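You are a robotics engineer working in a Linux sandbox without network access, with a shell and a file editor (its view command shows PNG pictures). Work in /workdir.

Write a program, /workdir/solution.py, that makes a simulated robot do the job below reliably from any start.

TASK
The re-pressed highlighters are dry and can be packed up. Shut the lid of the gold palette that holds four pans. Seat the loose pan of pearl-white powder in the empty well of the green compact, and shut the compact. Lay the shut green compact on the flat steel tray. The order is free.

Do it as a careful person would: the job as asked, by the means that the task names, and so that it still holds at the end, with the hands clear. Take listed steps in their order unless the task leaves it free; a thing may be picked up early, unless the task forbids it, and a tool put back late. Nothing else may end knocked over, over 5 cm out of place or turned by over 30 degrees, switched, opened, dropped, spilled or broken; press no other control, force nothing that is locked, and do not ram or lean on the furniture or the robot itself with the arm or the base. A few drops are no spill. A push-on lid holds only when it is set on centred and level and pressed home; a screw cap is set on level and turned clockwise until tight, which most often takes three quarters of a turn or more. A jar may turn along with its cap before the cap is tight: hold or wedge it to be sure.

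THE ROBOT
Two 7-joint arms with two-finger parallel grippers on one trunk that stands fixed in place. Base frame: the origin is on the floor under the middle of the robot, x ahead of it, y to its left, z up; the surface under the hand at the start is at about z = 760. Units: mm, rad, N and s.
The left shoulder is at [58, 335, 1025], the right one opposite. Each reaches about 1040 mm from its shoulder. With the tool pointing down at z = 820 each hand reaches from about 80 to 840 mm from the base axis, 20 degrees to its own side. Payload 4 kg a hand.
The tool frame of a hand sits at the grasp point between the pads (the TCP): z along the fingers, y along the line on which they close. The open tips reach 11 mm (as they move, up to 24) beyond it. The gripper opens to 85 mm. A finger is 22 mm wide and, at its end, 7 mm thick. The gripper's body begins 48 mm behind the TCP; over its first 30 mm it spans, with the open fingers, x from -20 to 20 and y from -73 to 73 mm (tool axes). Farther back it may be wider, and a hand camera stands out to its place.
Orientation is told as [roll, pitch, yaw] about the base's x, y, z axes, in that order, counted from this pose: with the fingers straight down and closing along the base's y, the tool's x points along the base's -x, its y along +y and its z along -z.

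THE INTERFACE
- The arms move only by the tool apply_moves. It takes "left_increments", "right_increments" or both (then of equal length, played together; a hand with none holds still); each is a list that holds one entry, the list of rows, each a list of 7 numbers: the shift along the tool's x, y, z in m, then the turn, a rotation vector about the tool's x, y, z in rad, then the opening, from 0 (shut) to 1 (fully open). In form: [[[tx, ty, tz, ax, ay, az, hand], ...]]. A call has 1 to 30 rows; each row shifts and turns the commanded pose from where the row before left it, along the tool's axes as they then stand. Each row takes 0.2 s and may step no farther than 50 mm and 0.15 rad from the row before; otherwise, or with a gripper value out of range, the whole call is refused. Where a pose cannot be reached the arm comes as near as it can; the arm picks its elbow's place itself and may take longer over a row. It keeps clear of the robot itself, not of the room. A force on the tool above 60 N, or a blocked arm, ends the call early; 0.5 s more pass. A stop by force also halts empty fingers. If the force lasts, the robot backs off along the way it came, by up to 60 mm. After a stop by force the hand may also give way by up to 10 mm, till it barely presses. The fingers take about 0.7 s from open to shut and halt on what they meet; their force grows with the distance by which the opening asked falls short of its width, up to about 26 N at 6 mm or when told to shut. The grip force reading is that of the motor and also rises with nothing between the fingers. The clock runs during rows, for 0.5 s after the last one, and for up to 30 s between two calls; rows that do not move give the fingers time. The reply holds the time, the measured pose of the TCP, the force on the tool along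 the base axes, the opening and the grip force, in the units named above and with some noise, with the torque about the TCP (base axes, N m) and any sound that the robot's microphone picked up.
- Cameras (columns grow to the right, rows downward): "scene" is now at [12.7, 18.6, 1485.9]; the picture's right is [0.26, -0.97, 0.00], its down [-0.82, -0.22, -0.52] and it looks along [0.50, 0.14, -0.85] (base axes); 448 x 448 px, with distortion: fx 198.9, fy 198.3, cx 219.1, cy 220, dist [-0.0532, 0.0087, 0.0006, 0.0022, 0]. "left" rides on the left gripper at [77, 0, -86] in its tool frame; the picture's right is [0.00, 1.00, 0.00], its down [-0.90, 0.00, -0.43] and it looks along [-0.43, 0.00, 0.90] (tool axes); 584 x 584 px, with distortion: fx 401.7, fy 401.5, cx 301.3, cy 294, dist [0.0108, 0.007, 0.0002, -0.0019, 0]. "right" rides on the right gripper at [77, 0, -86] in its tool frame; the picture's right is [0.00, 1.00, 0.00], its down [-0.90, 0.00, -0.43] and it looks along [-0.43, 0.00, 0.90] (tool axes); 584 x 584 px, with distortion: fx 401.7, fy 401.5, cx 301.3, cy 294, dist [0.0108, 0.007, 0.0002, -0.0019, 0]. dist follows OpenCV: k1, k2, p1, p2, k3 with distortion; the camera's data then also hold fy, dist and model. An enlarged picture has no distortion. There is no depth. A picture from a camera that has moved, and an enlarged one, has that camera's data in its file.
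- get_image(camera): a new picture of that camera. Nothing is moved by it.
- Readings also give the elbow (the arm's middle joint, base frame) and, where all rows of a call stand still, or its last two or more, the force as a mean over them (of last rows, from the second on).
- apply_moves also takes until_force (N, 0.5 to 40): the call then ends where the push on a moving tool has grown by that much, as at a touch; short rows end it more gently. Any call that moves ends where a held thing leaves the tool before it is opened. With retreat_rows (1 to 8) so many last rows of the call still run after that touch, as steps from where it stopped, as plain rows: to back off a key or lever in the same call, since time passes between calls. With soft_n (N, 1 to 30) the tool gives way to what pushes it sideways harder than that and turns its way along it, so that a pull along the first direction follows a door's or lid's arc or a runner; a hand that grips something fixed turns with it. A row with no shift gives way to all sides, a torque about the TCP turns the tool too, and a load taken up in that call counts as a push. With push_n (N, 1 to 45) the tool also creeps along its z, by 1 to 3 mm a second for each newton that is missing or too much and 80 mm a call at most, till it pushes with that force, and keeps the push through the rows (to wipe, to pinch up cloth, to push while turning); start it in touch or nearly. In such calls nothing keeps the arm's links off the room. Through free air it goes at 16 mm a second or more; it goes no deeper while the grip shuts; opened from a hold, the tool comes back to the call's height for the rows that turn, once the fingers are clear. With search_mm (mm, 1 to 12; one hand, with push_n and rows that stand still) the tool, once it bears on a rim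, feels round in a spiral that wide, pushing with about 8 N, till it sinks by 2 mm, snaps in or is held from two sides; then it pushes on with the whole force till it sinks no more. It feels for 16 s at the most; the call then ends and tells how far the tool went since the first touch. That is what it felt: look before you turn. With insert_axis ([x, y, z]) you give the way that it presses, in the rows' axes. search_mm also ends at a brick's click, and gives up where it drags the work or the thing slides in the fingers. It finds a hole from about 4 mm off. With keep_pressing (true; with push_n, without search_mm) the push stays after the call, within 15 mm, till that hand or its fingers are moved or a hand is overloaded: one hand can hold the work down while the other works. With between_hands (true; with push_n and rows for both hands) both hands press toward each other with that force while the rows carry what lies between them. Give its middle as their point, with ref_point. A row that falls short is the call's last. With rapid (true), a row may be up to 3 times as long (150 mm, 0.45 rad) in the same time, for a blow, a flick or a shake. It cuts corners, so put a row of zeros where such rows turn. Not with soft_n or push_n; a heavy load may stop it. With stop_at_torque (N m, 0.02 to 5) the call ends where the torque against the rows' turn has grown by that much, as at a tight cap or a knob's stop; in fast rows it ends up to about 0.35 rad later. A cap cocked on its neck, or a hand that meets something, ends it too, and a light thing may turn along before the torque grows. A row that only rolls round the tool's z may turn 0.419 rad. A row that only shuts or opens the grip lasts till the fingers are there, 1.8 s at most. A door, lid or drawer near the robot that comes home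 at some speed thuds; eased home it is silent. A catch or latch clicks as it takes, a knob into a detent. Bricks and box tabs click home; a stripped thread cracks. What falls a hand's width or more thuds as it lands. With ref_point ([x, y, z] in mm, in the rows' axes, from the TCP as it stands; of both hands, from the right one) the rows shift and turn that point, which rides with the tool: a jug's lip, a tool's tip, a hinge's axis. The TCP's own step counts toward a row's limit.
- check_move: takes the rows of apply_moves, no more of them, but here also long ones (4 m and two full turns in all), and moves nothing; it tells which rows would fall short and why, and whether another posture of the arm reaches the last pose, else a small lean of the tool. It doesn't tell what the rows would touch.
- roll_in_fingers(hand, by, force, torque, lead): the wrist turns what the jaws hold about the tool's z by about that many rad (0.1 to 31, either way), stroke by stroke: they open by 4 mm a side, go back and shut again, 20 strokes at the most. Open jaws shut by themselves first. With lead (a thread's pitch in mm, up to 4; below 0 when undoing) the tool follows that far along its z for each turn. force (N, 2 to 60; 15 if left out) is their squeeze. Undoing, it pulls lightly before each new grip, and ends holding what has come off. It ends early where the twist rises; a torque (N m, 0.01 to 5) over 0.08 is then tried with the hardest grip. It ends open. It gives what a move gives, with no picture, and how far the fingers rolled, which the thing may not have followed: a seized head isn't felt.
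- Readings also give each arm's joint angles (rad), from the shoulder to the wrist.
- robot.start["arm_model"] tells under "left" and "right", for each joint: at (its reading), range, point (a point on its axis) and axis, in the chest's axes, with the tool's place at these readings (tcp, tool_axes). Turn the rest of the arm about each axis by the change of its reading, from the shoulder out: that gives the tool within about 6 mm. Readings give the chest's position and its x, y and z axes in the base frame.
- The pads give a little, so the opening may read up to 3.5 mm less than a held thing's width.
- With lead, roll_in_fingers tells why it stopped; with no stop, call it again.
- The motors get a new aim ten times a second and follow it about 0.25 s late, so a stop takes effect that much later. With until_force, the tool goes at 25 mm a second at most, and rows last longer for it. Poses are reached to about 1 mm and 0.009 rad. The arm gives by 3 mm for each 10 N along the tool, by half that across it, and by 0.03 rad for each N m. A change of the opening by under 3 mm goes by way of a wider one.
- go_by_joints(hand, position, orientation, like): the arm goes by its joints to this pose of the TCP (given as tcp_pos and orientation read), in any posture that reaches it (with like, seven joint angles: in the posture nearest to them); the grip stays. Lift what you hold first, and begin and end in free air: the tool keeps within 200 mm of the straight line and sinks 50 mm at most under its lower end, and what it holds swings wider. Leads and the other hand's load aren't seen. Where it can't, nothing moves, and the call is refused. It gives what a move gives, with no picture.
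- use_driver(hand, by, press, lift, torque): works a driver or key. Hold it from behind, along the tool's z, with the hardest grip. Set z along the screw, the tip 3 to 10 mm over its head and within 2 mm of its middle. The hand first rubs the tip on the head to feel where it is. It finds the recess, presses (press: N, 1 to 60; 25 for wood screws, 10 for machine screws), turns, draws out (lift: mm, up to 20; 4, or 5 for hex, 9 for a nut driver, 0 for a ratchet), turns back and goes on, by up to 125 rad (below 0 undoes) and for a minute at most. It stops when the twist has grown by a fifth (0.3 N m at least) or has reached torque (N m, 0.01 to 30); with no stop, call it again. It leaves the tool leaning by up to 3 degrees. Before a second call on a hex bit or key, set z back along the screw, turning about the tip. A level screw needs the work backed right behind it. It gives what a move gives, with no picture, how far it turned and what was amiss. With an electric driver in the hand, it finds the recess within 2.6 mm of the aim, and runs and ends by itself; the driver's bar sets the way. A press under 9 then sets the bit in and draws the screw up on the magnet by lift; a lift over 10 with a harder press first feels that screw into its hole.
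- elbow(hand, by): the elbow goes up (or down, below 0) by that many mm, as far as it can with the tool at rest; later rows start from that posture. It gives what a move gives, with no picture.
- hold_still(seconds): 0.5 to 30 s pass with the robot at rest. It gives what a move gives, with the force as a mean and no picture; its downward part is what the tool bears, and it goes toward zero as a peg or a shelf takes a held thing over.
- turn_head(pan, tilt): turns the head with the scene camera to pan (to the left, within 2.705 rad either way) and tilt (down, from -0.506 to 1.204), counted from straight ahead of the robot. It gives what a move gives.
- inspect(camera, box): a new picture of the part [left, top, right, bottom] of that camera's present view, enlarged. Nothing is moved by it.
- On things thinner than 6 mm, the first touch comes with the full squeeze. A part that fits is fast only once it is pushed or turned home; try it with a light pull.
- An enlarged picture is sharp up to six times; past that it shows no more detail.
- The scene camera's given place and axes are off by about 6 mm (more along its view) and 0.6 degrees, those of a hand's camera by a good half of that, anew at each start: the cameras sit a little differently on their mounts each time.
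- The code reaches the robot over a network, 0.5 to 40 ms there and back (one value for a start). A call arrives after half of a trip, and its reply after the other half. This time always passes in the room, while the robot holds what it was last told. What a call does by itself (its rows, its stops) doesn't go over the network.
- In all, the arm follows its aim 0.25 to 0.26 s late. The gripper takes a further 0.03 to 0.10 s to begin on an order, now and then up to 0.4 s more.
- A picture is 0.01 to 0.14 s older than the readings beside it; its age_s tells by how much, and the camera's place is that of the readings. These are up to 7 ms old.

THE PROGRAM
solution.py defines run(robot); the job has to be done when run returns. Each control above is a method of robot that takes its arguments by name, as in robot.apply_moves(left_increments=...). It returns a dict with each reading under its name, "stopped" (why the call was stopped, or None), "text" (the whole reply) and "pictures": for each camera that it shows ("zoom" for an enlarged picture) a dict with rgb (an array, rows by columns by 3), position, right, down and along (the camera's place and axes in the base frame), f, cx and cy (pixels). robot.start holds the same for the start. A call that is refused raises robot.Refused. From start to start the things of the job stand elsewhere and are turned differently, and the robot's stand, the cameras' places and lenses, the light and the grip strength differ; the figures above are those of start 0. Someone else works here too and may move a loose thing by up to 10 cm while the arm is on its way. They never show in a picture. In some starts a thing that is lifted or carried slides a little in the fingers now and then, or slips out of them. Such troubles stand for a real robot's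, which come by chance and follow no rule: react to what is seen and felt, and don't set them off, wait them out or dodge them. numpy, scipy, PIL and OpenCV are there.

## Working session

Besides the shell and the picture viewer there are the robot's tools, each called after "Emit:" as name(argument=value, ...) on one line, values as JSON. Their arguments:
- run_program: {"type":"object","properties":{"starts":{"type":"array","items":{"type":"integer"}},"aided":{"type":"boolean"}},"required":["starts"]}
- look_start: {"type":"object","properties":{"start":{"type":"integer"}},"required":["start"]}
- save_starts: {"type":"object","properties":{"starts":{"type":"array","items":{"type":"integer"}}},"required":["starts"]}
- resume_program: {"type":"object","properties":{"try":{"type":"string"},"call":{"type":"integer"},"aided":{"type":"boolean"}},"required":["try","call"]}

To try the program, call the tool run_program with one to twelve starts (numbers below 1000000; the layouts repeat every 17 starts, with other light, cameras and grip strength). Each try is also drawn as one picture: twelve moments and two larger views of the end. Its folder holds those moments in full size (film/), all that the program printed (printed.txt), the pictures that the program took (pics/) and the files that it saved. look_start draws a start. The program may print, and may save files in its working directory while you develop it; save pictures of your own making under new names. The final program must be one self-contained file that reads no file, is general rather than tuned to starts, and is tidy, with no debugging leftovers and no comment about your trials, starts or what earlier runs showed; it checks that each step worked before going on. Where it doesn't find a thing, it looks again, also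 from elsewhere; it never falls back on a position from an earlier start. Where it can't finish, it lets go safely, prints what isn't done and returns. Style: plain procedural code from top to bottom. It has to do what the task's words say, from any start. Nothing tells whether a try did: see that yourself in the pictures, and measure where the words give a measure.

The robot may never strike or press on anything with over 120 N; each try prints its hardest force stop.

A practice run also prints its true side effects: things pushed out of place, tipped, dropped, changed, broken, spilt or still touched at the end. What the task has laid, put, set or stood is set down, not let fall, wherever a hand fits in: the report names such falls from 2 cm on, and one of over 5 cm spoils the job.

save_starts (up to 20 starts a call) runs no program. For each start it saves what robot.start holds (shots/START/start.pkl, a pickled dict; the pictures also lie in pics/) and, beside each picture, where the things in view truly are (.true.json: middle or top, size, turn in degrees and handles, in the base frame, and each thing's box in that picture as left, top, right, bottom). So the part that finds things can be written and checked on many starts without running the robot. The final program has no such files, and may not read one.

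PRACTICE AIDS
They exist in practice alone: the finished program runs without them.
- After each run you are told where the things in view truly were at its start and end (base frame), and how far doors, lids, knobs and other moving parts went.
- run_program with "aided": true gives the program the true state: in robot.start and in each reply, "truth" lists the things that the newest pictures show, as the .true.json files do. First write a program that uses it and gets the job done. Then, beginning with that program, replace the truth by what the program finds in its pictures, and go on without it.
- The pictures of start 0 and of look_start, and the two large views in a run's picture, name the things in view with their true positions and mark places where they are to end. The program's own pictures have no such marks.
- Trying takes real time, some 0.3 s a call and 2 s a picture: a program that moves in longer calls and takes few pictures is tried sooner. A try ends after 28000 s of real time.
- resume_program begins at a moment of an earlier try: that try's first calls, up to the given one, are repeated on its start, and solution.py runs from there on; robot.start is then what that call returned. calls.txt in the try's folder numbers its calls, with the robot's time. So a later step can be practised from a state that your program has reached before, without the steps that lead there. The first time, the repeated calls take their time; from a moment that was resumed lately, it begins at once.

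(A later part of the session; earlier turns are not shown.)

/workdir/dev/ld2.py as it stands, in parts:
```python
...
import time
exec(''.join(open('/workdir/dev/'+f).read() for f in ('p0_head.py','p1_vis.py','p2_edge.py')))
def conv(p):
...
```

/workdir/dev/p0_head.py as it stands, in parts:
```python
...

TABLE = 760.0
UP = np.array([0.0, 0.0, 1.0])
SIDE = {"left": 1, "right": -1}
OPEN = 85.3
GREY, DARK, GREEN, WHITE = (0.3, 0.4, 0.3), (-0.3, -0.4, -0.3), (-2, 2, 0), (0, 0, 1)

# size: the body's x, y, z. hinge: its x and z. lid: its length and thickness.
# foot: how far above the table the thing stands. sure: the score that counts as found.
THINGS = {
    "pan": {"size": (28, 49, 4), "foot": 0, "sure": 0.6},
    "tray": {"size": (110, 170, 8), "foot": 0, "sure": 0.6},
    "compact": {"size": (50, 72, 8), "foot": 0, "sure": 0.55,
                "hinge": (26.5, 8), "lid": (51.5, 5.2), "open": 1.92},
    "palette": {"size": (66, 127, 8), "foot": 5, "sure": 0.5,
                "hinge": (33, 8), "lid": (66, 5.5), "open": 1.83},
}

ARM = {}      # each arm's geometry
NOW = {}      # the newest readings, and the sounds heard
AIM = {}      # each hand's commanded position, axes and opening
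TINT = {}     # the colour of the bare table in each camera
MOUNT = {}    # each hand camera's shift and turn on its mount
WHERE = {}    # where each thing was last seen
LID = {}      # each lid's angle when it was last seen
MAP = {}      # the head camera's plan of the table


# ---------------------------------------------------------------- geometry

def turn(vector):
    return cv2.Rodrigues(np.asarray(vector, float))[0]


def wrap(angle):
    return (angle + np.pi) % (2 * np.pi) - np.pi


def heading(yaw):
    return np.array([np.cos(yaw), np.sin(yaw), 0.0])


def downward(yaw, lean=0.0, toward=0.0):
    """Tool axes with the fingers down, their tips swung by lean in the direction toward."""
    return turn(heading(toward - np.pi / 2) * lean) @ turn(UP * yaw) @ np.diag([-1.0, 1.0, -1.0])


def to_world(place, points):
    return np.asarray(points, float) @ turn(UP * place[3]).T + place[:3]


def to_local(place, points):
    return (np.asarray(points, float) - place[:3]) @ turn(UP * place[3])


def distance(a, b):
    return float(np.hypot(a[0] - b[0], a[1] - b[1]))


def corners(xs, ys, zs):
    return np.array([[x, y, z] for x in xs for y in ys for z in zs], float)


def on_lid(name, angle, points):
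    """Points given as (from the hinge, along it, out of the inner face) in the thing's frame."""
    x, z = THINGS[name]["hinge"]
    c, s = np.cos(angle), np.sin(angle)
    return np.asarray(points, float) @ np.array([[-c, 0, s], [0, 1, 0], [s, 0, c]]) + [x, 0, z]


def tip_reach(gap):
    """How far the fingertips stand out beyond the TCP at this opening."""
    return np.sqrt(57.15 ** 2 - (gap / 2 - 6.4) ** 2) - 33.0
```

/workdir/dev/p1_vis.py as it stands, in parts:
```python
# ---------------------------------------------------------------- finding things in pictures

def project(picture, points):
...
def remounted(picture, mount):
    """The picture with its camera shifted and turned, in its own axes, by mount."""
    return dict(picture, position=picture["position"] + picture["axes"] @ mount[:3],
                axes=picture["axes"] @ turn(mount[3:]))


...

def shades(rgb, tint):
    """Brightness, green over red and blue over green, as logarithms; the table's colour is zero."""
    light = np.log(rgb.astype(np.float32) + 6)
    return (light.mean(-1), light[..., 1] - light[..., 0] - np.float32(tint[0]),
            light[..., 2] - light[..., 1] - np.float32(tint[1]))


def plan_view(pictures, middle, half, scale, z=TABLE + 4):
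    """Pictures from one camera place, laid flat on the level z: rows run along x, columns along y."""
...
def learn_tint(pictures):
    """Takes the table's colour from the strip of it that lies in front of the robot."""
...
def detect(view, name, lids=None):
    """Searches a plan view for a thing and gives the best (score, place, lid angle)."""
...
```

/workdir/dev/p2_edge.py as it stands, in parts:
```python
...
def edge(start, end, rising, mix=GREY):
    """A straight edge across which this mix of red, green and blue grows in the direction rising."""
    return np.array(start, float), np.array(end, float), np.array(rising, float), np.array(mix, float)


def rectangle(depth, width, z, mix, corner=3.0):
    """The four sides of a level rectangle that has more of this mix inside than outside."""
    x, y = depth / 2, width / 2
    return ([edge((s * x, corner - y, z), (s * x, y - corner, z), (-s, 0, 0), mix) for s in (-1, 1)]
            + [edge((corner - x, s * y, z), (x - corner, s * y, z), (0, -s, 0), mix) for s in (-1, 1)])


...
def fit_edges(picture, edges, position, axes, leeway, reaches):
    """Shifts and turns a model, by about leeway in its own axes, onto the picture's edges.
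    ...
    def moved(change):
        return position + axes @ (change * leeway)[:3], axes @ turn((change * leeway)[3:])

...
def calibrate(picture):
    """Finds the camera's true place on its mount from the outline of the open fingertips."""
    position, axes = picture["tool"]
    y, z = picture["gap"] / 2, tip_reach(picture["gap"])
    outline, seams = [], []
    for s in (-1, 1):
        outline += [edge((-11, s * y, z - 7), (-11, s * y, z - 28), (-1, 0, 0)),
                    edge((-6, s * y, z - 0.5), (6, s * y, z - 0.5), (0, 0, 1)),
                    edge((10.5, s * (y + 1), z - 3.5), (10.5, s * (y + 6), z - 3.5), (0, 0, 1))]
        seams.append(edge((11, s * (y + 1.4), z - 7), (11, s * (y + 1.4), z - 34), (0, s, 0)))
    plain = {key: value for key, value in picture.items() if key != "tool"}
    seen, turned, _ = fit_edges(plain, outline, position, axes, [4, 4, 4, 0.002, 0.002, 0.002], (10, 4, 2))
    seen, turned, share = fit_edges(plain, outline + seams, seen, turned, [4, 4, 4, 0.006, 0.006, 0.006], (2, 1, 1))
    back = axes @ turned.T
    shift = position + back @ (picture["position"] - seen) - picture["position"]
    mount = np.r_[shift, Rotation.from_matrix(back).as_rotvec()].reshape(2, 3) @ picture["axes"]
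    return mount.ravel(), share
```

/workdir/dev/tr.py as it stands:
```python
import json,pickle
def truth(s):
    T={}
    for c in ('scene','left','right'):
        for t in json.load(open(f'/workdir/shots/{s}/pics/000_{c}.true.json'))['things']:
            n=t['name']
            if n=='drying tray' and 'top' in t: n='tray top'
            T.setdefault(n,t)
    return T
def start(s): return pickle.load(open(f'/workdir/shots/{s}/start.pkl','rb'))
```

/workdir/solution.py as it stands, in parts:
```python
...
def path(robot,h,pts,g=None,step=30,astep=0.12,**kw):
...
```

```bash
cd /workdir/dev; cat > p3_move.py <<'E'


# ---------------------------------------------------------------- what the arms can reach

def read_arms(start):
    chest, origin = np.array(start["chest axes"]).T, np.array(start["chest position"])
    for hand in SIDE:
        model = start["arm_model"][hand]
        low, high = np.array(model["range"]).T
        axis = np.array(model["axis"]) @ chest.T
        ARM[hand] = {"at": np.array(model["at"]), "low": low, "high": high,
                     "point": np.array(model["point"]) @ chest.T + origin,
                     "axis": axis / np.linalg.norm(axis, axis=1, keepdims=True),
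                     "tcp": chest @ model["tcp"] + origin, "axes": chest @ np.array(model["tool_axes"]).T}


def shoulder(hand):
    return ARM[hand]["point"][1]


def bearing(hand, point):
    return np.arctan2(point[1] - shoulder(hand)[1], point[0] - shoulder(hand)[0])


def nearest_first(point):
    return sorted(SIDE, key=lambda hand: distance(shoulder(hand), point))


def forward(hand, joints):
    """The tool's position and axes at these joint angles, and each joint's point and axis."""
    arm, rotation, shift, points, pivots = ARM[hand], np.eye(3), np.zeros(3), [], []
    for point, axis, angle in zip(arm["point"], arm["axis"], joints - arm["at"]):
        points.append(rotation @ point + shift)
        pivots.append(rotation @ axis)
        rotation = rotation @ turn(axis * angle)
        shift = points[-1] - rotation @ point
    return rotation @ arm["tcp"] + shift, rotation @ arm["axes"], np.array(points), np.array(pivots)


def solve(hand, position, axes, joints):
    """Joint angles for a pose, near the given ones and elbow up, and the least room that a joint has left."""
    low, high = ARM[hand]["low"], ARM[hand]["high"]
    upright = np.array([0, 0, 0.08, 0, 0, 0, 0])
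    for _ in range(60):
        tcp, tool, points, pivots = forward(hand, joints)
        miss = np.r_[(position - tcp) / 300, rotation_vector(axes @ tool.T)]
        jacobian = np.vstack([np.cross(pivots, tcp - points).T / 300, pivots.T])
        over = joints - np.clip(joints, low + 0.45, high - 0.45)
        step = np.linalg.solve(1e3 * jacobian.T @ jacobian + np.diag(0.05 + upright + (over != 0)),
                               1e3 * jacobian.T @ miss - over - upright * joints)
        joints = joints + step * min(1, 0.4 / max(abs(step).max(), 1e-9))
        if abs(step).max() < 4e-3:
            break
    return joints, min((high - joints).min(), (joints - low).min()) if np.linalg.norm(miss) < 0.01 else -1.0


def best_posture(hand, poses):
    """The posture in which to begin a row of poses, as (least room of any joint on the way, joint angles)."""
    if max(distance(position - 290 * axes[:, 2], shoulder(hand)) for position, axes in poses) > 800:
        return -1.0, None
    seed = np.array([0, 0.7, 0, 1.5, 0, 0.9, 0])
    tcp, _, _, pivots = forward(hand, seed)
    seed[0] = (bearing(hand, poses[0][0]) - bearing(hand, tcp)) * pivots[0, 2]
    _, tool, _, pivots = forward(hand, seed)
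    quaternion = Rotation.from_matrix(poses[0][1] @ tool.T).as_quat()
    roll = wrap(2 * np.arctan2(quaternion[:3] @ pivots[6], quaternion[3]))
    best = (-1.0, None)
    for seed[6] in [roll] + [roll - np.sign(roll) * 2 * np.pi] * int(abs(roll) > 2.4):
        first, room = solve(hand, *poses[0], seed)
        joints = first
        for position, axes in poses[1:]:
            if room > 0:
                joints, left = solve(hand, position, axes, joints)
                room = min(room, left)
        best = max(best, (room, first), key=lambda posture: posture[0])
    return best


def choose(options):
    """Of (hand, poses), best liked first, the first that the arm does with ease: (hand, poses, joints) or None."""
    least, plan = 0.05, None
    for hand, poses in options:
        room, joints = best_posture(hand, poses)
        if room > least:
            least, plan = room, (hand, poses, joints)
        if room > 0.35:
            break
    log("choose", plan and plan[0], round(least, 2), plan and plan[2].round(2))  #D
    return plan


# ---------------------------------------------------------------- moving

def note(reply):
    NOW.update(reply)
    if reply.get("stopped") or reply.get("heard"): log("  stopped", reply.get("stopped"), reply.get("heard"))  #D
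    return reply.get("stopped")


def pose(hand):
    tilt = Rotation.from_euler("xyz", NOW[hand + "_orientation"]).as_matrix()
    return np.array(NOW[hand + "_tcp_pos"], float), tilt @ downward(0)


def gap(hand):
    return NOW[hand + "_finger_gap"]


def tips_level(hand):
    """The height of the fingertips' lowest edge."""
    position, axes = pose(hand)
    return position[2] + tip_reach(gap(hand)) * axes[2, 2] - 11 * abs(axes[2, 0]) * (axes[2, 2] > -0.99)


def move(robot, hand, poses, step=30, **options):
    """Takes the tool through the poses in straight lines; gives the reason if it was stopped."""
    position, axes = AIM[hand]
    opening, rows = min(GRIP[hand] / OPEN, 1.0), []
    for goal, turned in poses:
        twist = rotation_vector(axes.T @ turned)
        count = int(max(1, np.ceil(np.linalg.norm(goal - position) / step), np.ceil(np.linalg.norm(twist) / 0.1)))
        for _ in range(count):
            rows.append([*(axes.T @ (goal - position) / count / 1000), *(twist / count), opening])
            axes = axes @ turn(twist / count)
        position, axes = goal, turned
    rows.append([0, 0, 0, 0, 0, 0, opening])
    for first in range(0, len(rows), 30):
        part = np.array(rows[first:first + 30], float).tolist()
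        stopped = note(robot.apply_moves(**{hand + "_increments": [part]}, **options))
        if stopped:
            break
    astray = stopped or np.linalg.norm(pose(hand)[0] - position) > 4
    if astray and not stopped: log("  ASTRAY", pose(hand)[0], position, NOW[hand + "_joint angles"])  #D
    AIM[hand] = pose(hand) if astray else (position, axes)
    return stopped


def shift(robot, hand, by, step=30, **options):
    return move(robot, hand, [(AIM[hand][0] + by, AIM[hand][1])], step, **options)


def grip(robot, hand, opening):
    GRIP[hand] = opening
    shift(robot, hand, np.zeros(3))


def settle(robot, hand, position, axes):
    """Edges the tool up to a pose until the readings agree with it."""
    for _ in range(6):
        here, turned = pose(hand)
        if distance(here, position) < 0.3 and abs(here[2] - position[2]) < 0.5 and \
                np.linalg.norm(rotation_vector(axes @ turned.T)) < 0.008:
            break
        move(robot, hand, [(AIM[hand][0] + 0.8 * (position - here), axes @ turned.T @ AIM[hand][1])], 5)
    log("  settled", _, (pose(hand)[0] - position).round(2), rotation_vector(axes @ pose(hand)[1].T).round(3))  #D


def touch_down(robot, hand, lowest, force=2):
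    """Lowers the hand till it touches or its fingertips are at the lowest level; gives their level."""
    shift(robot, hand, UP * min(0, lowest - tips_level(hand)), 1, until_force=force)
    log("  touch", round(tips_level(hand), 2), NOW[hand + "_ft_force"])  #D
    return tips_level(hand)


def rise(robot, hand):
    if AIM[hand][0][2] < CLEAR - 5:
        shift(robot, hand, UP * (CLEAR - AIM[hand][0][2]))


def swing_over(robot, hand, position, axes, joints):
    """Lifts the empty hand clear of the table and swings it to a pose up there."""
    rise(robot, hand)
    orientation = Rotation.from_matrix(axes @ downward(0).T).as_euler("xyz")
    like = np.clip(solve(hand, position, axes, joints)[0], ARM[hand]["low"], ARM[hand]["high"])
    try:
        note(robot.go_by_joints(hand=hand, position=position.tolist(), orientation=orientation.tolist(),
                                like=like.tolist()))
        AIM[hand] = pose(hand)
    except robot.Refused as refusal:
        log("  REFUSED", refusal)  #D
        move(robot, hand, [(position, axes)])


def park(robot, hand):
    position = np.array([330.0, SIDE[hand] * 600.0, 1000.0])
    axes = downward(bearing(hand, position) + np.pi)
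    if distance(pose(hand)[0], position) > 20:
        swing_over(robot, hand, position, axes, best_posture(hand, [(position, axes)])[1])


def travel(robot, hand, position, axes, joints):
    """Brings the empty hand down to a pose from above, open, with the other hand out of the way."""
    park(robot, "left" if hand == "right" else "right")
    swing_over(robot, hand, np.r_[position[:2], max(position[2], CLEAR)], axes, joints)
    GRIP[hand] = OPEN
    move(robot, hand, [(position, axes)])


# ---------------------------------------------------------------- looking

def prepared(picture, camera):
    picture = dict(picture, camera=camera, position=np.array(picture["position"], float),
                   axes=np.array([picture[key] for key in ("right", "down", "along")], float).T)
    if camera in SIDE:
        picture.update(tool=pose(camera), gap=gap(camera))
    return picture


def corrected(picture):
    mounts = MOUNT[picture["camera"]]
    return remounted(picture, np.median(mounts, axis=0)) if mounts else picture


def take(robot, hand):
    """A hand camera's picture; the first few with open fingers also calibrate the camera."""
    picture = prepared(robot.get_image(camera=hand)["pictures"][hand], hand)
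    if len(MOUNT[hand]) < 5 and gap(hand) > OPEN - 2:
        mount, share = calibrate(picture)
        log("  mount", hand, (mount * [1, 1, 1, 100, 100, 100]).round(2), round(share, 2))  #D
        if share > 0.8:
            MOUNT[hand].append(mount)
    if hand not in TINT:
        learn_tint([picture])
    keep(picture)  #D
    return corrected(picture)


def close_up(robot, picture, point, radius):
    """An enlarged picture of what lies within radius of a point in a hand camera's present view."""
    size, hand = picture["rgb"].shape[0], picture["camera"]
    half = int(np.clip(radius * picture["f"] / np.linalg.norm(point - picture["position"]), 50, size / 2 - 1))
    u, v = np.clip(project(picture, point), half, size - half).astype(int).tolist()
    reply = robot.inspect(camera=hand, box=[u - half, v - half, u + half, v + half])
    keep(prepared(reply["pictures"]["zoom"], hand))  #D
    return corrected(prepared(reply["pictures"]["zoom"], hand))


def survey(robot):
    """Parks both hands and maps the table with the head camera."""
    for hand in SIDE:
        park(robot, hand)
    note(robot.turn_head(pan=0.0, tilt=0.92))
    pictures = [prepared(robot.get_image(camera="scene")["pictures"]["scene"], "scene")]
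    for left in (60, 160, 260):
        reply = robot.inspect(camera="scene", box=[left, 140, left + 130, 270])
        pictures.append(prepared(reply["pictures"]["zoom"], "scene"))
    learn_tint(pictures)
    MAP.update(plan_view(pictures, (640, 0), np.array([340, 700]), 2.0))


def look_at(robot, point, swing):
    """Looks down on a point from beyond it, or from as far round it as swing says; None if out of reach."""
    options = []
    for lean in (0.0, 0.35, 0.7):
        for hand in nearest_first(point):
            axes = downward(bearing(hand, point) + np.pi + swing, lean, bearing(hand, point))
            options.append((hand, [(np.r_[point[:2], TABLE] - axes @ (-35, 0, 180), axes)]))
    plan = choose(options)
    if plan:
        hand, poses, joints = plan
        travel(robot, hand, *poses[0], joints)
        return take(robot, hand)


def spot(robot, name, point, swing=0.0):
    """Looks for a thing round a point, and again from other sides if the view leaves doubt."""
    for further in (0.0, 1.5, -1.5):
        picture = look_at(robot, point, swing + further)
        if picture is None:
            return False
        score, place, lid = detect(plan_view([picture], point, 240, 1.5), name)
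        log("spot", name, round(score, 2), None if place is None else place.round(2), round(lid, 2))  #D
        if score < 0.4:
            return False
        if score > 0.62 and distance(place, point) < 70:
            WHERE[name], LID[name] = place, lid
            return True
        point = place
    return False


def find(robot, name):
    """Looks for a thing where it was, then with the head, then with the hands all over the table."""
    if name in WHERE:
        if spot(robot, name, WHERE[name]):
            return
        survey(robot)
    score, place, _ = detect(MAP, name)
    log("map", name, round(score, 2), None if place is None else place.round(2))  #D
    hints = [(place, 0.0)] if score > 0.3 else []
    if name == "pan":
        hints.insert(int(score > 0.6), (WHERE["compact"], 1.5))
        hints.insert(int(score > 0.6), (WHERE["compact"], -1.5))
    hints += [((x, y), 0.0) for x in (500, 720) for y in (0, -240, 240, -480, 480)]
    if not any(spot(robot, name, point, swing) for point, swing in hints):
        raise RuntimeError(f"the {name} was not found")
E
cat > p4_job.py <<'E'


# ---------------------------------------------------------------- lids

def push_lid(robot, name, holds):
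    """Follows a lid down with the fingertips and presses it home; tells whether it got there.

    holds lists the ways to hold the hand for it, as (hand, axes).
    """
    place, thing = WHERE[name], THINGS[name]
    length, thick = thing["lid"]
    fingers = 8.0
    tip = corners((-11, 11), (-fingers / 2 - 7, fingers / 2 + 7), (tip_reach(fingers),))

    def against(angle, axes, off=0.0):
        foot, outward, normal = to_world(place, on_lid(name, angle, [[0, 0, 0], [1, 0, 0], [0, 0, 1]]))
        outward, normal = outward - foot, normal - foot
        reach, depth = (tip @ axes.T @ outward).max(), (tip @ axes.T @ normal).min()
        sideways = heading(place[3] + np.pi / 2) * (heading(place[3] + np.pi / 2) @ axes @ tip.mean(0))
        return foot + outward * (length - 3 - reach) + normal * (thick + off - depth) - sideways, axes

    def arc(axes):
        behind = against(LID[name] + 0.1, axes, 12)
        sweep = [against(angle, axes) for angle in np.linspace(max(LID[name], 0.15), 0.15, 9)]
        return [(behind[0] + UP * 45, axes), behind] + sweep + [against(0, axes, 4)]

    plan = choose([(hand, arc(axes)) for hand, axes in holds])
    if not plan:
        return False
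    hand, poses, joints = plan
    travel(robot, hand, *poses[0], joints)
    grip(robot, hand, fingers)
    home = False
    if not move(robot, hand, poses[1:2], 5, until_force=4) and not move(robot, hand, poses[2:], 5, until_force=10):
        top = place[2] + thing["hinge"][1] + thick
        home = abs(touch_down(robot, hand, top - 4, force=5) - top) < 1.8
    shift(robot, hand, UP * 40)
    return home


def tilt_lid(robot):
    """Takes the compact's lid by its edges and turns it forward, since a push would slide the compact."""
    place, options = WHERE["compact"], []
    for lean in (-0.35, -0.65, -0.05):
        for yaw in (place[3], place[3] + np.pi)[lean > -0.1:]:
            poses = []
            for angle in np.linspace(LID["compact"], 1.0, 7):
                axes = downward(yaw, lean + THINGS["compact"]["open"] - angle, place[3])
                poses.append((to_world(place, on_lid("compact", angle, (44, 0, 2.6))) - 9 * axes[:, 2], axes))
            poses.insert(0, (poses[0][0] - 40 * poses[0][1][:, 2], poses[0][1]))
            options += [(hand, poses) for hand in nearest_first(place)]
    plan = choose(options)
    if not plan:
        return move_aside(robot)
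    hand, poses, joints = plan
    travel(robot, hand, *poses[0], joints)
    if not move(robot, hand, poses[1:2], 5, until_force=3):
        grip(robot, hand, THINGS["compact"]["size"][1] - 6)
        log("  lid gap", gap(hand))  #D
        if holding(hand, "compact"):
            move(robot, hand, poses[2:], 4)
        grip(robot, hand, OPEN)
    shift(robot, hand, -35 * AIM[hand][1][:, 2])


# ---------------------------------------------------------------- carrying

def holding(hand, name):
    return -4 < gap(hand) - THINGS[name]["size"][1] < 3


def lid_distance(points):
    """How far points in the base frame lie from the compact's lid."""
    length, thick = THINGS["compact"]["lid"]
    middle, *ends = on_lid("compact", LID["compact"], np.vstack([np.zeros(3), np.eye(3)]) + (length / 2, 0, thick / 2))
    local = (to_local(WHERE["compact"], points) - middle) @ (ends - middle).T
    half = (length / 2 + 2, THINGS["compact"]["size"][1] / 2, thick / 2)
    return np.linalg.norm(np.maximum(abs(local) - half, 0), axis=-1)


def clears_lid(poses):
    """Whether the fingers, open for the pan, pass the compact's lid in all these poses."""
    body = np.vstack([corners((-11, 0, 11), np.linspace(-39, 39, 9), (21, 11, 1)),
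                      corners((-18, 0, 18), np.linspace(-62, 62, 13), (-10, -25, -40))])
    return all(lid_distance(body @ axes.T + position).min() > 4 for position, axes in poses)


def plan_carry(name, ways, yaws):
    """Chooses how to carry a thing low over the table: (hand, poses, joints) or None.

    ways are lists of points to pass; yaws are pairs of the hand's yaw at the start and at the end.
    """
    start, options = WHERE[name], []
    level = TABLE + CARRY + tip_reach(THINGS[name]["size"][1])
    for way in ways:
        points = [np.r_[start[:2], level]]
        for goal in way:
            count = int(distance(points[-1], goal) / 20) + 2
            points += list(np.linspace(points[-1], np.r_[goal[:2], level], count)[1:])
        points = np.array(points)
        free = lid_distance(points + UP * 20) > 68 if name == "pan" else np.ones(len(points), bool)
        progress = np.cumsum(np.r_[0, (free[1:] & free[:-1]) + 1e-3])
        brink = min(start[0], points[-1, 0], 450)
        cost = len(points) + 0.2 * (np.maximum(brink - points[:, 0], 0) + np.maximum(points[:, 0] - 700, 0)).sum()
        for first, last in yaws:
            short = wrap(last - first)
            for swing in (short, short - np.copysign(2 * np.pi, short)):
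                poses = [(point, downward(first + swing * share))
                         for point, share in zip(points, progress / progress[-1])]
                descent = [(poses[0][0] + UP * z, poses[0][1]) for z in (-CARRY, 15, 30)]
                if name != "pan" or clears_lid(descent + poses):
                    options.append((cost + 2 * abs(swing), poses))
    options.sort(key=lambda option: option[0])
    return choose([(hand, poses) for _, poses in options[:8] for hand in nearest_first(start)])


def measure(robot, hand, name):
    """Renews a thing's place from close above it; False if it is no longer there."""
    picture, before = take(robot, hand), WHERE[name]
    score, place, _ = detect(plan_view([picture], before, 130, 1.0), name, (LID[name],))
    log("measure", name, round(score, 2), None if place is None else place.round(2))  #D
    if score < 0.45:
        return False
    if name == "pan":
        position, axes, share = fit_edges(close_up(robot, picture, place[:3], 45), rectangle(*POWDER, WHITE),
                                          place[:3], turn(UP * place[3]), [4, 4, 6, 0.05, 0.05, 0.1], (5, 2.5, 1, 1))
        log("  fit", position.round(2), axes[:, 2].round(2), round(share, 2))  #D
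        if share > 0.6:
            place = np.r_[position, np.arctan2(axes[1, 0], axes[0, 0])]
    place[3] = before[3] + wrap(2 * (place[3] - before[3])) / 2
    WHERE[name] = place
    return distance(place, before) < 14 and abs(place[3] - before[3]) < 0.25


def reach_for(robot, name, plan, opening, back=0.0):
    """Brings the fingers, this far open, to just above the sides of a thing; False if it has moved."""
    hand, poses, joints = plan
    position, axes = poses[0]
    travel(robot, hand, np.r_[position[:2], TABLE + 85], axes, joints)
    yaw = WHERE[name][3]
    if not measure(robot, hand, name):
        return False
    place = WHERE[name]
    axes = turn(UP * (place[3] - yaw)) @ axes
    above = to_world(place, (-back, 0, THINGS[name]["size"][2] + 8 + tip_reach(opening)))
    GRIP[hand] = opening
    move(robot, hand, [(np.r_[above[:2], TABLE + 85], axes), (above + UP * 8, axes)], 15)
    return not move(robot, hand, [(above, axes)], 3, until_force=3)


def pick(robot, name, plan):
    """Takes a thing by its short sides, feeling for what it lies on, and lifts it a little."""
    hand, width = plan[0], THINGS[name]["size"][1]
    if reach_for(robot, name, plan, min(width + 13, OPEN), 6.0 if LID[name] > 0 else 0.0):
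        floor = touch_down(robot, hand, TABLE - 4)
        spare = 0.4 if name == "pan" and floor > TABLE + 3 else 1.4
        shift(robot, hand, UP * (floor + spare + tip_reach(width) - pose(hand)[0][2]))
        grip(robot, hand, width - 5.5)
        log("  gripped", gap(hand), NOW[hand + "_grasp_force"], round(tips_level(hand), 2))  #D
        if holding(hand, name):
            shift(robot, hand, UP * (max(TABLE + CARRY, floor + 7) - tips_level(hand)), 5)
            if holding(hand, name):
                return True
        grip(robot, hand, min(width + 13, OPEN))
    rise(robot, hand)
    return False


def carry(robot, name, hand, poses):
    """Carries the held thing through the poses; if it slips out, notes where and lifts the hand away."""
    stopped = move(robot, hand, poses, 20)
    WHERE[name] = np.r_[pose(hand)[0][:2], TABLE, WHERE[name][3]]
    if holding(hand, name) and not stopped:
        return True
    log("  LOST", gap(hand), stopped)  #D
    put_down(robot, name, hand)
    return False


def put_down(robot, name, hand):
    """Lowers what the hand may hold till it touches, lets go and lifts the hand away."""
    if holding(hand, name):
        touch_down(robot, hand, TABLE - 3)
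    grip(robot, hand, min(THINGS[name]["size"][1] + 9, OPEN))
    shift(robot, hand, UP * 20, 8)
    rise(robot, hand)


def move_aside(robot):
    """Sets the compact down on a bare spot that both hands reach."""
    survey(robot)
    clutter = 1 - cv2.blur(MAP["bare"].astype(np.float32), (int(150 / MAP["scale"]),) * 2)
    place, spots = WHERE["compact"], []
    for point in corners(range(480, 641, 20), range(-240, 241, 20), (TABLE,)):
        if max(distance(point, shoulder(hand)) for hand in SIDE) < 680 and distance(point, place) > 60:
            row, column = ((point[:2] - MAP["origin"]) / MAP["scale"]).astype(int)
            crowd = max(0, 170 - distance(point, WHERE["pan"])) if distance(place, WHERE["pan"]) > 15 else 0
            spots.append((distance(point, place) + 4000 * clutter[row, column] + 10 * crowd, tuple(point)))
    log("aside", min(spots))  #D
    yaws = [(place[3] + flip, end + flip) for flip in (0, np.pi) for end in (np.pi / 2, -np.pi / 2)]
    plan = plan_carry("compact", [[min(spots)[1]]], yaws)
    if not plan:
        raise RuntimeError("the compact is out of reach")
    if pick(robot, "compact", plan) and carry(robot, "compact", plan[0], plan[1][1:]):
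        put_down(robot, "compact", plan[0])


# ---------------------------------------------------------------- the pan and its well

def plan_pan():
    """A way for the pan, round the lid, to the front of the well; None if the compact must move first."""
    pan, compact = WHERE["pan"], WHERE["compact"]
    pads = to_local(compact, to_world(pan, corners((-11, 0, 11), (-39, -32, -25, 25, 32, 39), (0,))))
    depth, width, _ = THINGS["compact"]["size"]
    beside = (abs(to_local(compact, pan[:3])[:2]) > (depth / 2 + 5, width / 2 + 5)).any()
    if beside and (abs(pads[:, :2]) < (depth / 2 + 3, width / 2 + 3)).all(1).any():
        return None
    away = pan[:3] - to_world(compact, (37, 0, 0))
    ways = [[], [(-70, 0, 0)]]
    for y in (-115, 115):
        ways += [[(-22, y, 0)], [(125, y, 0), (-22, y, 0)]]
    ways = [first + list(to_world(compact, way + [(-22, 0, 0)]))
            for way in ways for first in ([], [pan[:3] + 50 * away / np.linalg.norm(away)])]
    return plan_carry("pan", ways, [(pan[3], compact[3]), (pan[3] + np.pi, compact[3])])


def sight_well(robot, hand, reaches):
    """Measures the held pan and the well in one picture.

    Gives the tool's pose in which the pan hangs 1.5 mm above the deck, square over the well,
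    or None if either is not made out.
    """
    picture = take(robot, hand)
    tcp, tool = picture["tool"]
    guess = tcp + tool @ (0, 0, tip_reach(gap(hand)) + 1.4)
    zoom = close_up(robot, picture, (guess + WHERE["compact"][:3]) / 2, 52)
    pan, tilted, share = fit_edges(unmasked(zoom), rectangle(*POWDER, WHITE), guess, tool @ downward(0),
                                   [5, 1, 2, 0.01, 0.08, 0.01], (5, 2, 1, 1))
    depth, width, height = THINGS["pan"]["size"]
    zoom["held"] = corners((-depth / 2 - 1, depth / 2 + 1), (-width / 2, width / 2), (-0.5, height + 1)) @ tilted.T + pan
    place = WHERE["compact"]
    well, turned, seen = fit_edges(zoom, rectangle(*WELL, DARK, 2.5), place[:3], turn(UP * place[3]),
                                   [reaches[0], reaches[0], 0.3, 0.001, 0.001, 0.015 * reaches[0]], reaches)
    log("  sight pan", ((pan - tcp) @ tool).round(2), rotation_vector(tool.T @ tilted @ downward(0)).round(3), round(share, 2), "well", well.round(2), (well - place[:3]).round(2), round(np.arctan2(turned[1, 0], turned[0, 0]) - place[3], 3), round(seen, 2))  #D
    if share < 0.5 or seen < 0.6:
        return None
    WHERE["compact"] = np.r_[well[:2], place[2], np.arctan2(turned[1, 0], turned[0, 0])]
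    twist = turn(UP * wrap(WHERE["compact"][3] - np.arctan2(tilted[1, 0], tilted[0, 0])))
    lowest = min(zoom["held"][:, 2].min() + 0.5, tips_level(hand))
    position = well + twist @ (tcp - pan - tilted[:, 2] * 2)
    return np.r_[position[:2], tcp[2] - lowest + TABLE + WELL[2] + 1.5], twist @ tool


def insert_pan(robot, hand):
    """Lines the held pan up with the well and lowers it till the fingertips rest on the deck."""
    goal = sight_well(robot, hand, (5, 2, 1, 1))
    if goal is None:
        return put_down(robot, "pan", hand)
    for _ in range(3):
        position, axes = goal
        if not carry(robot, "pan", hand, [(position + UP * 3, axes)]):
            return
        settle(robot, hand, position, axes)
        level = touch_down(robot, hand, TABLE + WELL[2] - 2)
        log("  off", (pose(hand)[0] - position).round(2))  #D
        if level < TABLE + WELL[2] + 0.7 or not holding(hand, "pan"):
            break
        shift(robot, hand, UP * 6, 3)
        if not carry(robot, "pan", hand, [(AIM[hand][0] - 22 * heading(WHERE["compact"][3]), AIM[hand][1])]):
            return
        goal = sight_well(robot, hand, (3, 1.5, 1)) or goal
    WHERE["pan"] = WHERE["compact"].copy()
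    put_down(robot, "pan", hand)


def pan_is_seated(robot):
    """Whether the pan lies in the well: it is seen there, and the fingertips find it no higher than the deck."""
    pan, compact = WHERE["pan"], WHERE["compact"]
    if distance(pan, compact) > 7 or abs(np.sin(pan[3] - compact[3])) > 0.15:
        return False
    plan = choose([(hand, [(compact[:3] + UP * 30, downward(compact[3] + flip))])
                   for flip in (0, np.pi) for hand in nearest_first(compact)])
    if not plan:
        return False
    seated = reach_for(robot, "pan", plan, THINGS["pan"]["size"][1] - 5) and \
        touch_down(robot, plan[0], TABLE + WELL[2] - 3) < TABLE + WELL[2] + 0.9
    shift(robot, plan[0], UP * 20, 8)
    return seated


# ---------------------------------------------------------------- the job

def shut_palette(robot):
    home = False
    for _ in range(5):
        find(robot, "palette")
        place = WHERE["palette"]
        if home and LID["palette"] == 0:
            return
        holds = []
        for lean in (0.5, 0.7, 0.9):
            for hand in nearest_first(place):
                along = place[3] + np.copysign(np.pi / 2, wrap(bearing(hand, place) - place[3]))
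                holds.append((hand, downward(along + np.pi, lean, along)))
        home = push_lid(robot, "palette", holds)
    raise RuntimeError("the palette's lid did not stay down")


def seat_pan(robot):
    for _ in range(9):
        find(robot, "compact")
        find(robot, "pan")
        if pan_is_seated(robot):
            return
        plan = plan_pan()
        if not plan:
            move_aside(robot)
        elif pick(robot, "pan", plan) and carry(robot, "pan", plan[0], plan[1][1:]):
            insert_pan(robot, plan[0])
    raise RuntimeError("the pan did not go into the well")


def shut_compact(robot):
    home = False
    for _ in range(8):
        find(robot, "compact")
        place = WHERE["compact"]
        if home and LID["compact"] == 0:
            return
        if LID["compact"] > 1.3:
            tilt_lid(robot)
        else:
            home = push_lid(robot, "compact", [(hand, downward(place[3] + flip))
                                               for flip in (0, np.pi) for hand in nearest_first(place)])
    raise RuntimeError("the compact's lid did not stay down")


def lay_on_tray(robot):
    for _ in range(8):
        find(robot, "tray")
        find(robot, "compact")
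        tray, place = WHERE["tray"], WHERE["compact"]
        depth, width, _ = THINGS["compact"]["size"]
        outline = to_local(tray, to_world(place, corners((-depth / 2, depth / 2), (-width / 2, width / 2), (0,))))
        if (abs(outline[:, :2]) < np.array(THINGS["tray"]["size"][:2]) / 2 - 10).all():
            return
        yaws = [(place[3] + a, tray[3] + b) for a in (0, np.pi) for b in (0, np.pi)]
        plan = plan_carry("compact", [[tray]], yaws)
        if not plan:
            move_aside(robot)
        elif pick(robot, "compact", plan) and carry(robot, "compact", plan[0], plan[1][1:]):
            take(robot, plan[0])  #D
            put_down(robot, "compact", plan[0])
    raise RuntimeError("the compact did not come to lie on the tray")


def attempt(robot, steps):
    """Does steps that build on one another; at a failure it lets go and prints what is left undone."""
    for index, (step, _) in enumerate(steps):
        try:
            log("=====", step.__name__)  #D
            step(robot)
        except (RuntimeError, robot.Refused) as trouble:
            for hand in SIDE:
                for name in ("pan", "compact"):
                    if holding(hand, name) and GRIP[hand] < gap(hand) - 1:
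                        put_down(robot, name, hand)
            print(f"Not done: {'; '.join(words for _, words in steps[index:])} ({trouble}).")
            return


def run(robot):
    note(robot.start)
    read_arms(robot.start)
    for hand in SIDE:
        AIM[hand], GRIP[hand], MOUNT[hand] = pose(hand), OPEN, []
        learn_tint([prepared(robot.start["pictures"][hand], hand)])
    survey(robot)
    attempt(robot, [(shut_palette, "shutting the palette")])
    attempt(robot, [(seat_pan, "seating the pan"), (shut_compact, "shutting the compact"),
                    (lay_on_tray, "laying the compact on the tray")])
    for hand in SIDE:
        park(robot, hand)
E
cat > p9_dbg.py <<'E'


import pickle
np.set_printoptions(precision=2, suppress=True, linewidth=200)
COUNT = [0]


def log(*words):
    print(f"[{NOW.get('t', 0):6.1f}]", *words)


def keep(picture):
    d = dict(picture, where={k: v.copy() for k, v in WHERE.items()}, lids=dict(LID), t=NOW["t"], mounts=list(MOUNT[picture["camera"]]), tint=TINT.get(picture["camera"]))
    d["rgb"] = cv2.imencode(".png", d["rgb"])[1]
    with open("pics.pkl", "ab") as f:
        pickle.dump(d, f)
    log("  pic", COUNT[0]); COUNT[0] += 1
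E
python3 - <<'E'
s=open('p0_head.py').read()
a=s.index('TABLE = '); b=s.index('# ------')
s=s[:a]+'''TABLE = 760.0
CLEAR = 925.0    # at this height the hands swing over everything on the table
CARRY = 15.0     # how far above the table the fingertips carry things
OPEN = 85.3
UP = np.array([0.0, 0.0, 1.0])
SIDE = {"left": 1, "right": -1}
GREY, DARK, WHITE = (0.3, 0.4, 0.3), (-0.3, -0.4, -0.3), (0, 0, 1)

# size: the body's x, y, z. foot: how far above the table it stands.
# hinge: its x and z. lid: its length and thickness. open: its angle when wide open.
THINGS = {
    "pan": {"size": (28, 49, 4), "foot": 0},
    "tray": {"size": (110, 170, 8), "foot": 0},
    "compact": {"size": (50, 72, 8), "foot": 0, "hinge": (26.5, 8), "lid": (51.5, 5.2), "open": 1.92},
    "palette": {"size": (66, 127, 8), "foot": 5, "hinge": (33, 8), "lid": (66, 5.5), "open": 1.83},
}
POWDER = (27.0, 48.0, 4.0)    # the powder's face in the pan: x, y and height
WELL = (30.6, 51.6, 8.0)      # the well's mouth in the compact: x, y and height

ARM = {}      # each arm's geometry
NOW = {}      # the newest readings
AIM = {}      # each hand's commanded position and axes
GRIP = {}     # each hand's commanded opening
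TINT = {}     # the colour of the bare table in each camera
MOUNT = {}    # estimates of each hand camera's shift and turn on its mount
WHERE = {}    # where each thing was last seen
LID = {}      # each lid's angle when it was last seen
MAP = {}      # the head camera's plan of the table


'''+s[b:]
s=s.replace('''def wrap(angle):''','''def rotation_vector(matrix):
    return Rotation.from_matrix(matrix).as_rotvec()


def wrap(angle):''')
open('p0_head.py','w').write(s)
s=open('p2_edge.py').read()
s=s.replace('''    plain = {key: value for key, value in picture.items() if key != "tool"}
''','''    plain = unmasked(picture)
''').replace('Rotation.from_matrix(back).as_rotvec()','rotation_vector(back)')
open('p2_edge.py','w').write(s)
s=open('p1_vis.py').read()
s=s.replace('''def shades(rgb''','''def unmasked(picture):
    return {key: value for key, value in picture.items() if key not in ("tool", "held")}


def shades(rgb''')
open('p1_vis.py','w').write(s)
E
cat > build.sh <<'E'
#!/bin/bash
cd /workdir/dev
if [ "$1" = final ]; then
  cat p0_head.py p1_vis.py p2_edge.py p3_move.py p4_job.py | grep -v '#D$' > ../solution.py
else
  cat p0_head.py p1_vis.py p2_edge.py p3_move.py p4_job.py p9_dbg.py > ../solution.py
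fi
python3 -m py_compile ../solution.py && wc -l ../solution.py
E
chmod +x build.sh; ./build.sh
cat > t4.py <<'E'
import sys,time; sys.path.insert(0,'/workdir')
from solution import *
import solution as S
from tr import *
for s in range(17):
    T=truth(s); st=start(s); read_arms(st); print('start',s)
    try:
        for n,k in (('pan','pearl highlighter pan'),('compact','powder compact'),('tray','drying tray')):
            t=T[k]; WHERE[n]=np.array([*t['centre'][:2],760,wrap(np.radians(t['yaw']+90))])
    except KeyError: pass
    LID['compact']=1.92
    t0=time.time(); p=plan_pan(); print('   pan',p and len(p[1]),round(time.time()-t0,1))
    place,tray=WHERE['compact'],WHERE['tray']
    t0=time.time(); p=plan_carry("compact", [[tray]], [(place[3] + a, tray[3] + b) for a in (0, np.pi) for b in (0, np.pi)]); print('   tray',p and len(p[1]),round(time.time()-t0,1))
E
python3 t4.py | paste - - - - - | cut -c1-220
```

```text
1055 ../solution.py
start 0	[   0.0] choose None 0.05 None	   pan None 0.0	[   0.0] choose left 0.58 [ 0.61  0.88  0.    1.34 -0.    0.92 -0.09]	   tray 15 0.1
start 1	[   0.0] choose right 0.84 [-0.17  0.97  0.    1.12 -0.    1.05  1.15]	   pan 18 0.1	[   0.0] choose right 0.52 [ 0.12  0.73 -0.    1.69  0.    0.72  1.66]	   tray 15 0.0
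start 2	[   0.0] choose right 0.71 [-0.18  0.67 -0.    1.82  0.    0.66  1.38]	   pan 25 0.1	[   0.0] choose right 0.83 [ 0.24  0.79  0.    1.56 -0.    0.8   1.24]	   tray 22 0.0
start 3	[   0.0] choose right 0.4 [-0.03  0.68 -0.    1.8   0.    0.67  1.41]	   pan 13 0.1	[   0.0] choose left 0.32 [ 0.89  1.31  0.04  0.36 -0.04  1.47  0.02]	   tray 30 0.5
start 4	[   0.0] choose right 0.37 [ 0.06  0.72 -0.    1.7   0.    0.72  1.16]	   pan 17 0.3	[   0.0] choose left 0.39 [ 0.56  0.88  0.    1.36 -0.    0.91  2.04]	   tray 12 0.0
start 5	[   0.0] choose right 0.5 [-0.35  0.63 -0.    1.91  0.    0.6  -2.55]	   pan 14 0.2	[   0.0] choose right 1.06 [ 0.14  0.84  0.    1.44 -0.    0.86  1.08]	   tray 14 0.0
start 6	[   0.0] choose right 0.78 [ 0.11  0.73 -0.    1.68  0.    0.73  0.53]	   pan 20 0.2	[   0.0] choose left 0.39 [ 0.24  0.89 -0.52  1.5   0.52  0.9   2.66]	   tray 21 0.0
start 7	[   0.0] choose right 0.44 [-0.02  0.6  -0.    1.99  0.    0.55  1.15]	   pan 9 0.2	[   0.0] choose right 0.48 [ 0.3   0.7  -0.    1.76  0.    0.68  2.57]	   tray 14 0.0
start 8	[   0.0] choose right 0.49 [-0.11  0.57 -0.    2.04  0.    0.52  2.2 ]	   pan 27 0.2	[   0.0] choose left 0.64 [ 0.62  0.76 -0.    1.63  0.    0.75 -1.62]	   tray 16 0.0
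start 9	[   0.0] choose right 0.83 [ 0.08  0.79  0.    1.54 -0.    0.81  0.23]	   pan 14 0.1	[   0.0] choose right 0.25 [ 0.14  1.09 -0.47  0.99  0.46  1.16  2.68]	   tray 23 0.5
start 10	[   0.0] choose left 0.67 [ 0.75  0.66 -0.    1.85  0.    0.64 -0.66]	   pan 6 0.1	[   0.0] choose left 0.38 [ 0.5   0.64 -0.    1.92  0.    0.58  0.42]	   tray 11 0.0
start 11	[   0.0] choose right 0.55 [ 0.09  0.6  -0.    1.98  0.    0.56  2.21]	   pan 36 0.2	[   0.0] choose left 0.43 [ 0.58  0.7  -0.15  1.78  0.16  0.67  2.62]	   tray 19 0.0
start 12	[   0.0] choose right 0.37 [ 0.2   0.59  0.05  2.01 -0.05  0.54 -2.61]	   pan 15 0.2	[   0.0] choose left 0.51 [ 0.63  0.79  0.    1.57 -0.    0.79  1.86]	   tray 11 0.0
start 13	[   0.0] choose right 0.55 [ 0.37  0.6  -0.    1.98  0.    0.56 -1.44]	   pan 13 0.1	[   0.0] choose right 0.47 [ 0.02  0.85  0.    1.41 -0.    0.88 -1.95]	   tray 29 0.0
start 14	[   0.0] choose right 0.39 [-0.09  0.54 -0.01  2.14  0.01  0.47  2.09]	   pan 20 0.1	[   0.0] choose right 0.66 [ 0.24  0.92  0.    1.26 -0.    0.96  1.04]	   tray 21 0.0
start 15	[   0.0] choose right 0.7 [ 0.44  0.66 -0.    1.83  0.    0.65  0.24]	   pan 21 0.1	[   0.0] choose left 0.52 [ 0.71  0.78  0.    1.59 -0.    0.77 -2.4 ]	   tray 17 0.1
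start 16	[   0.0] choose right 0.7 [ 0.01  0.81  0.    1.5  -0.    0.84 -1.39]	   pan 6 0.1	[   0.0] choose None 0.05 None	   tray None 0.7
```

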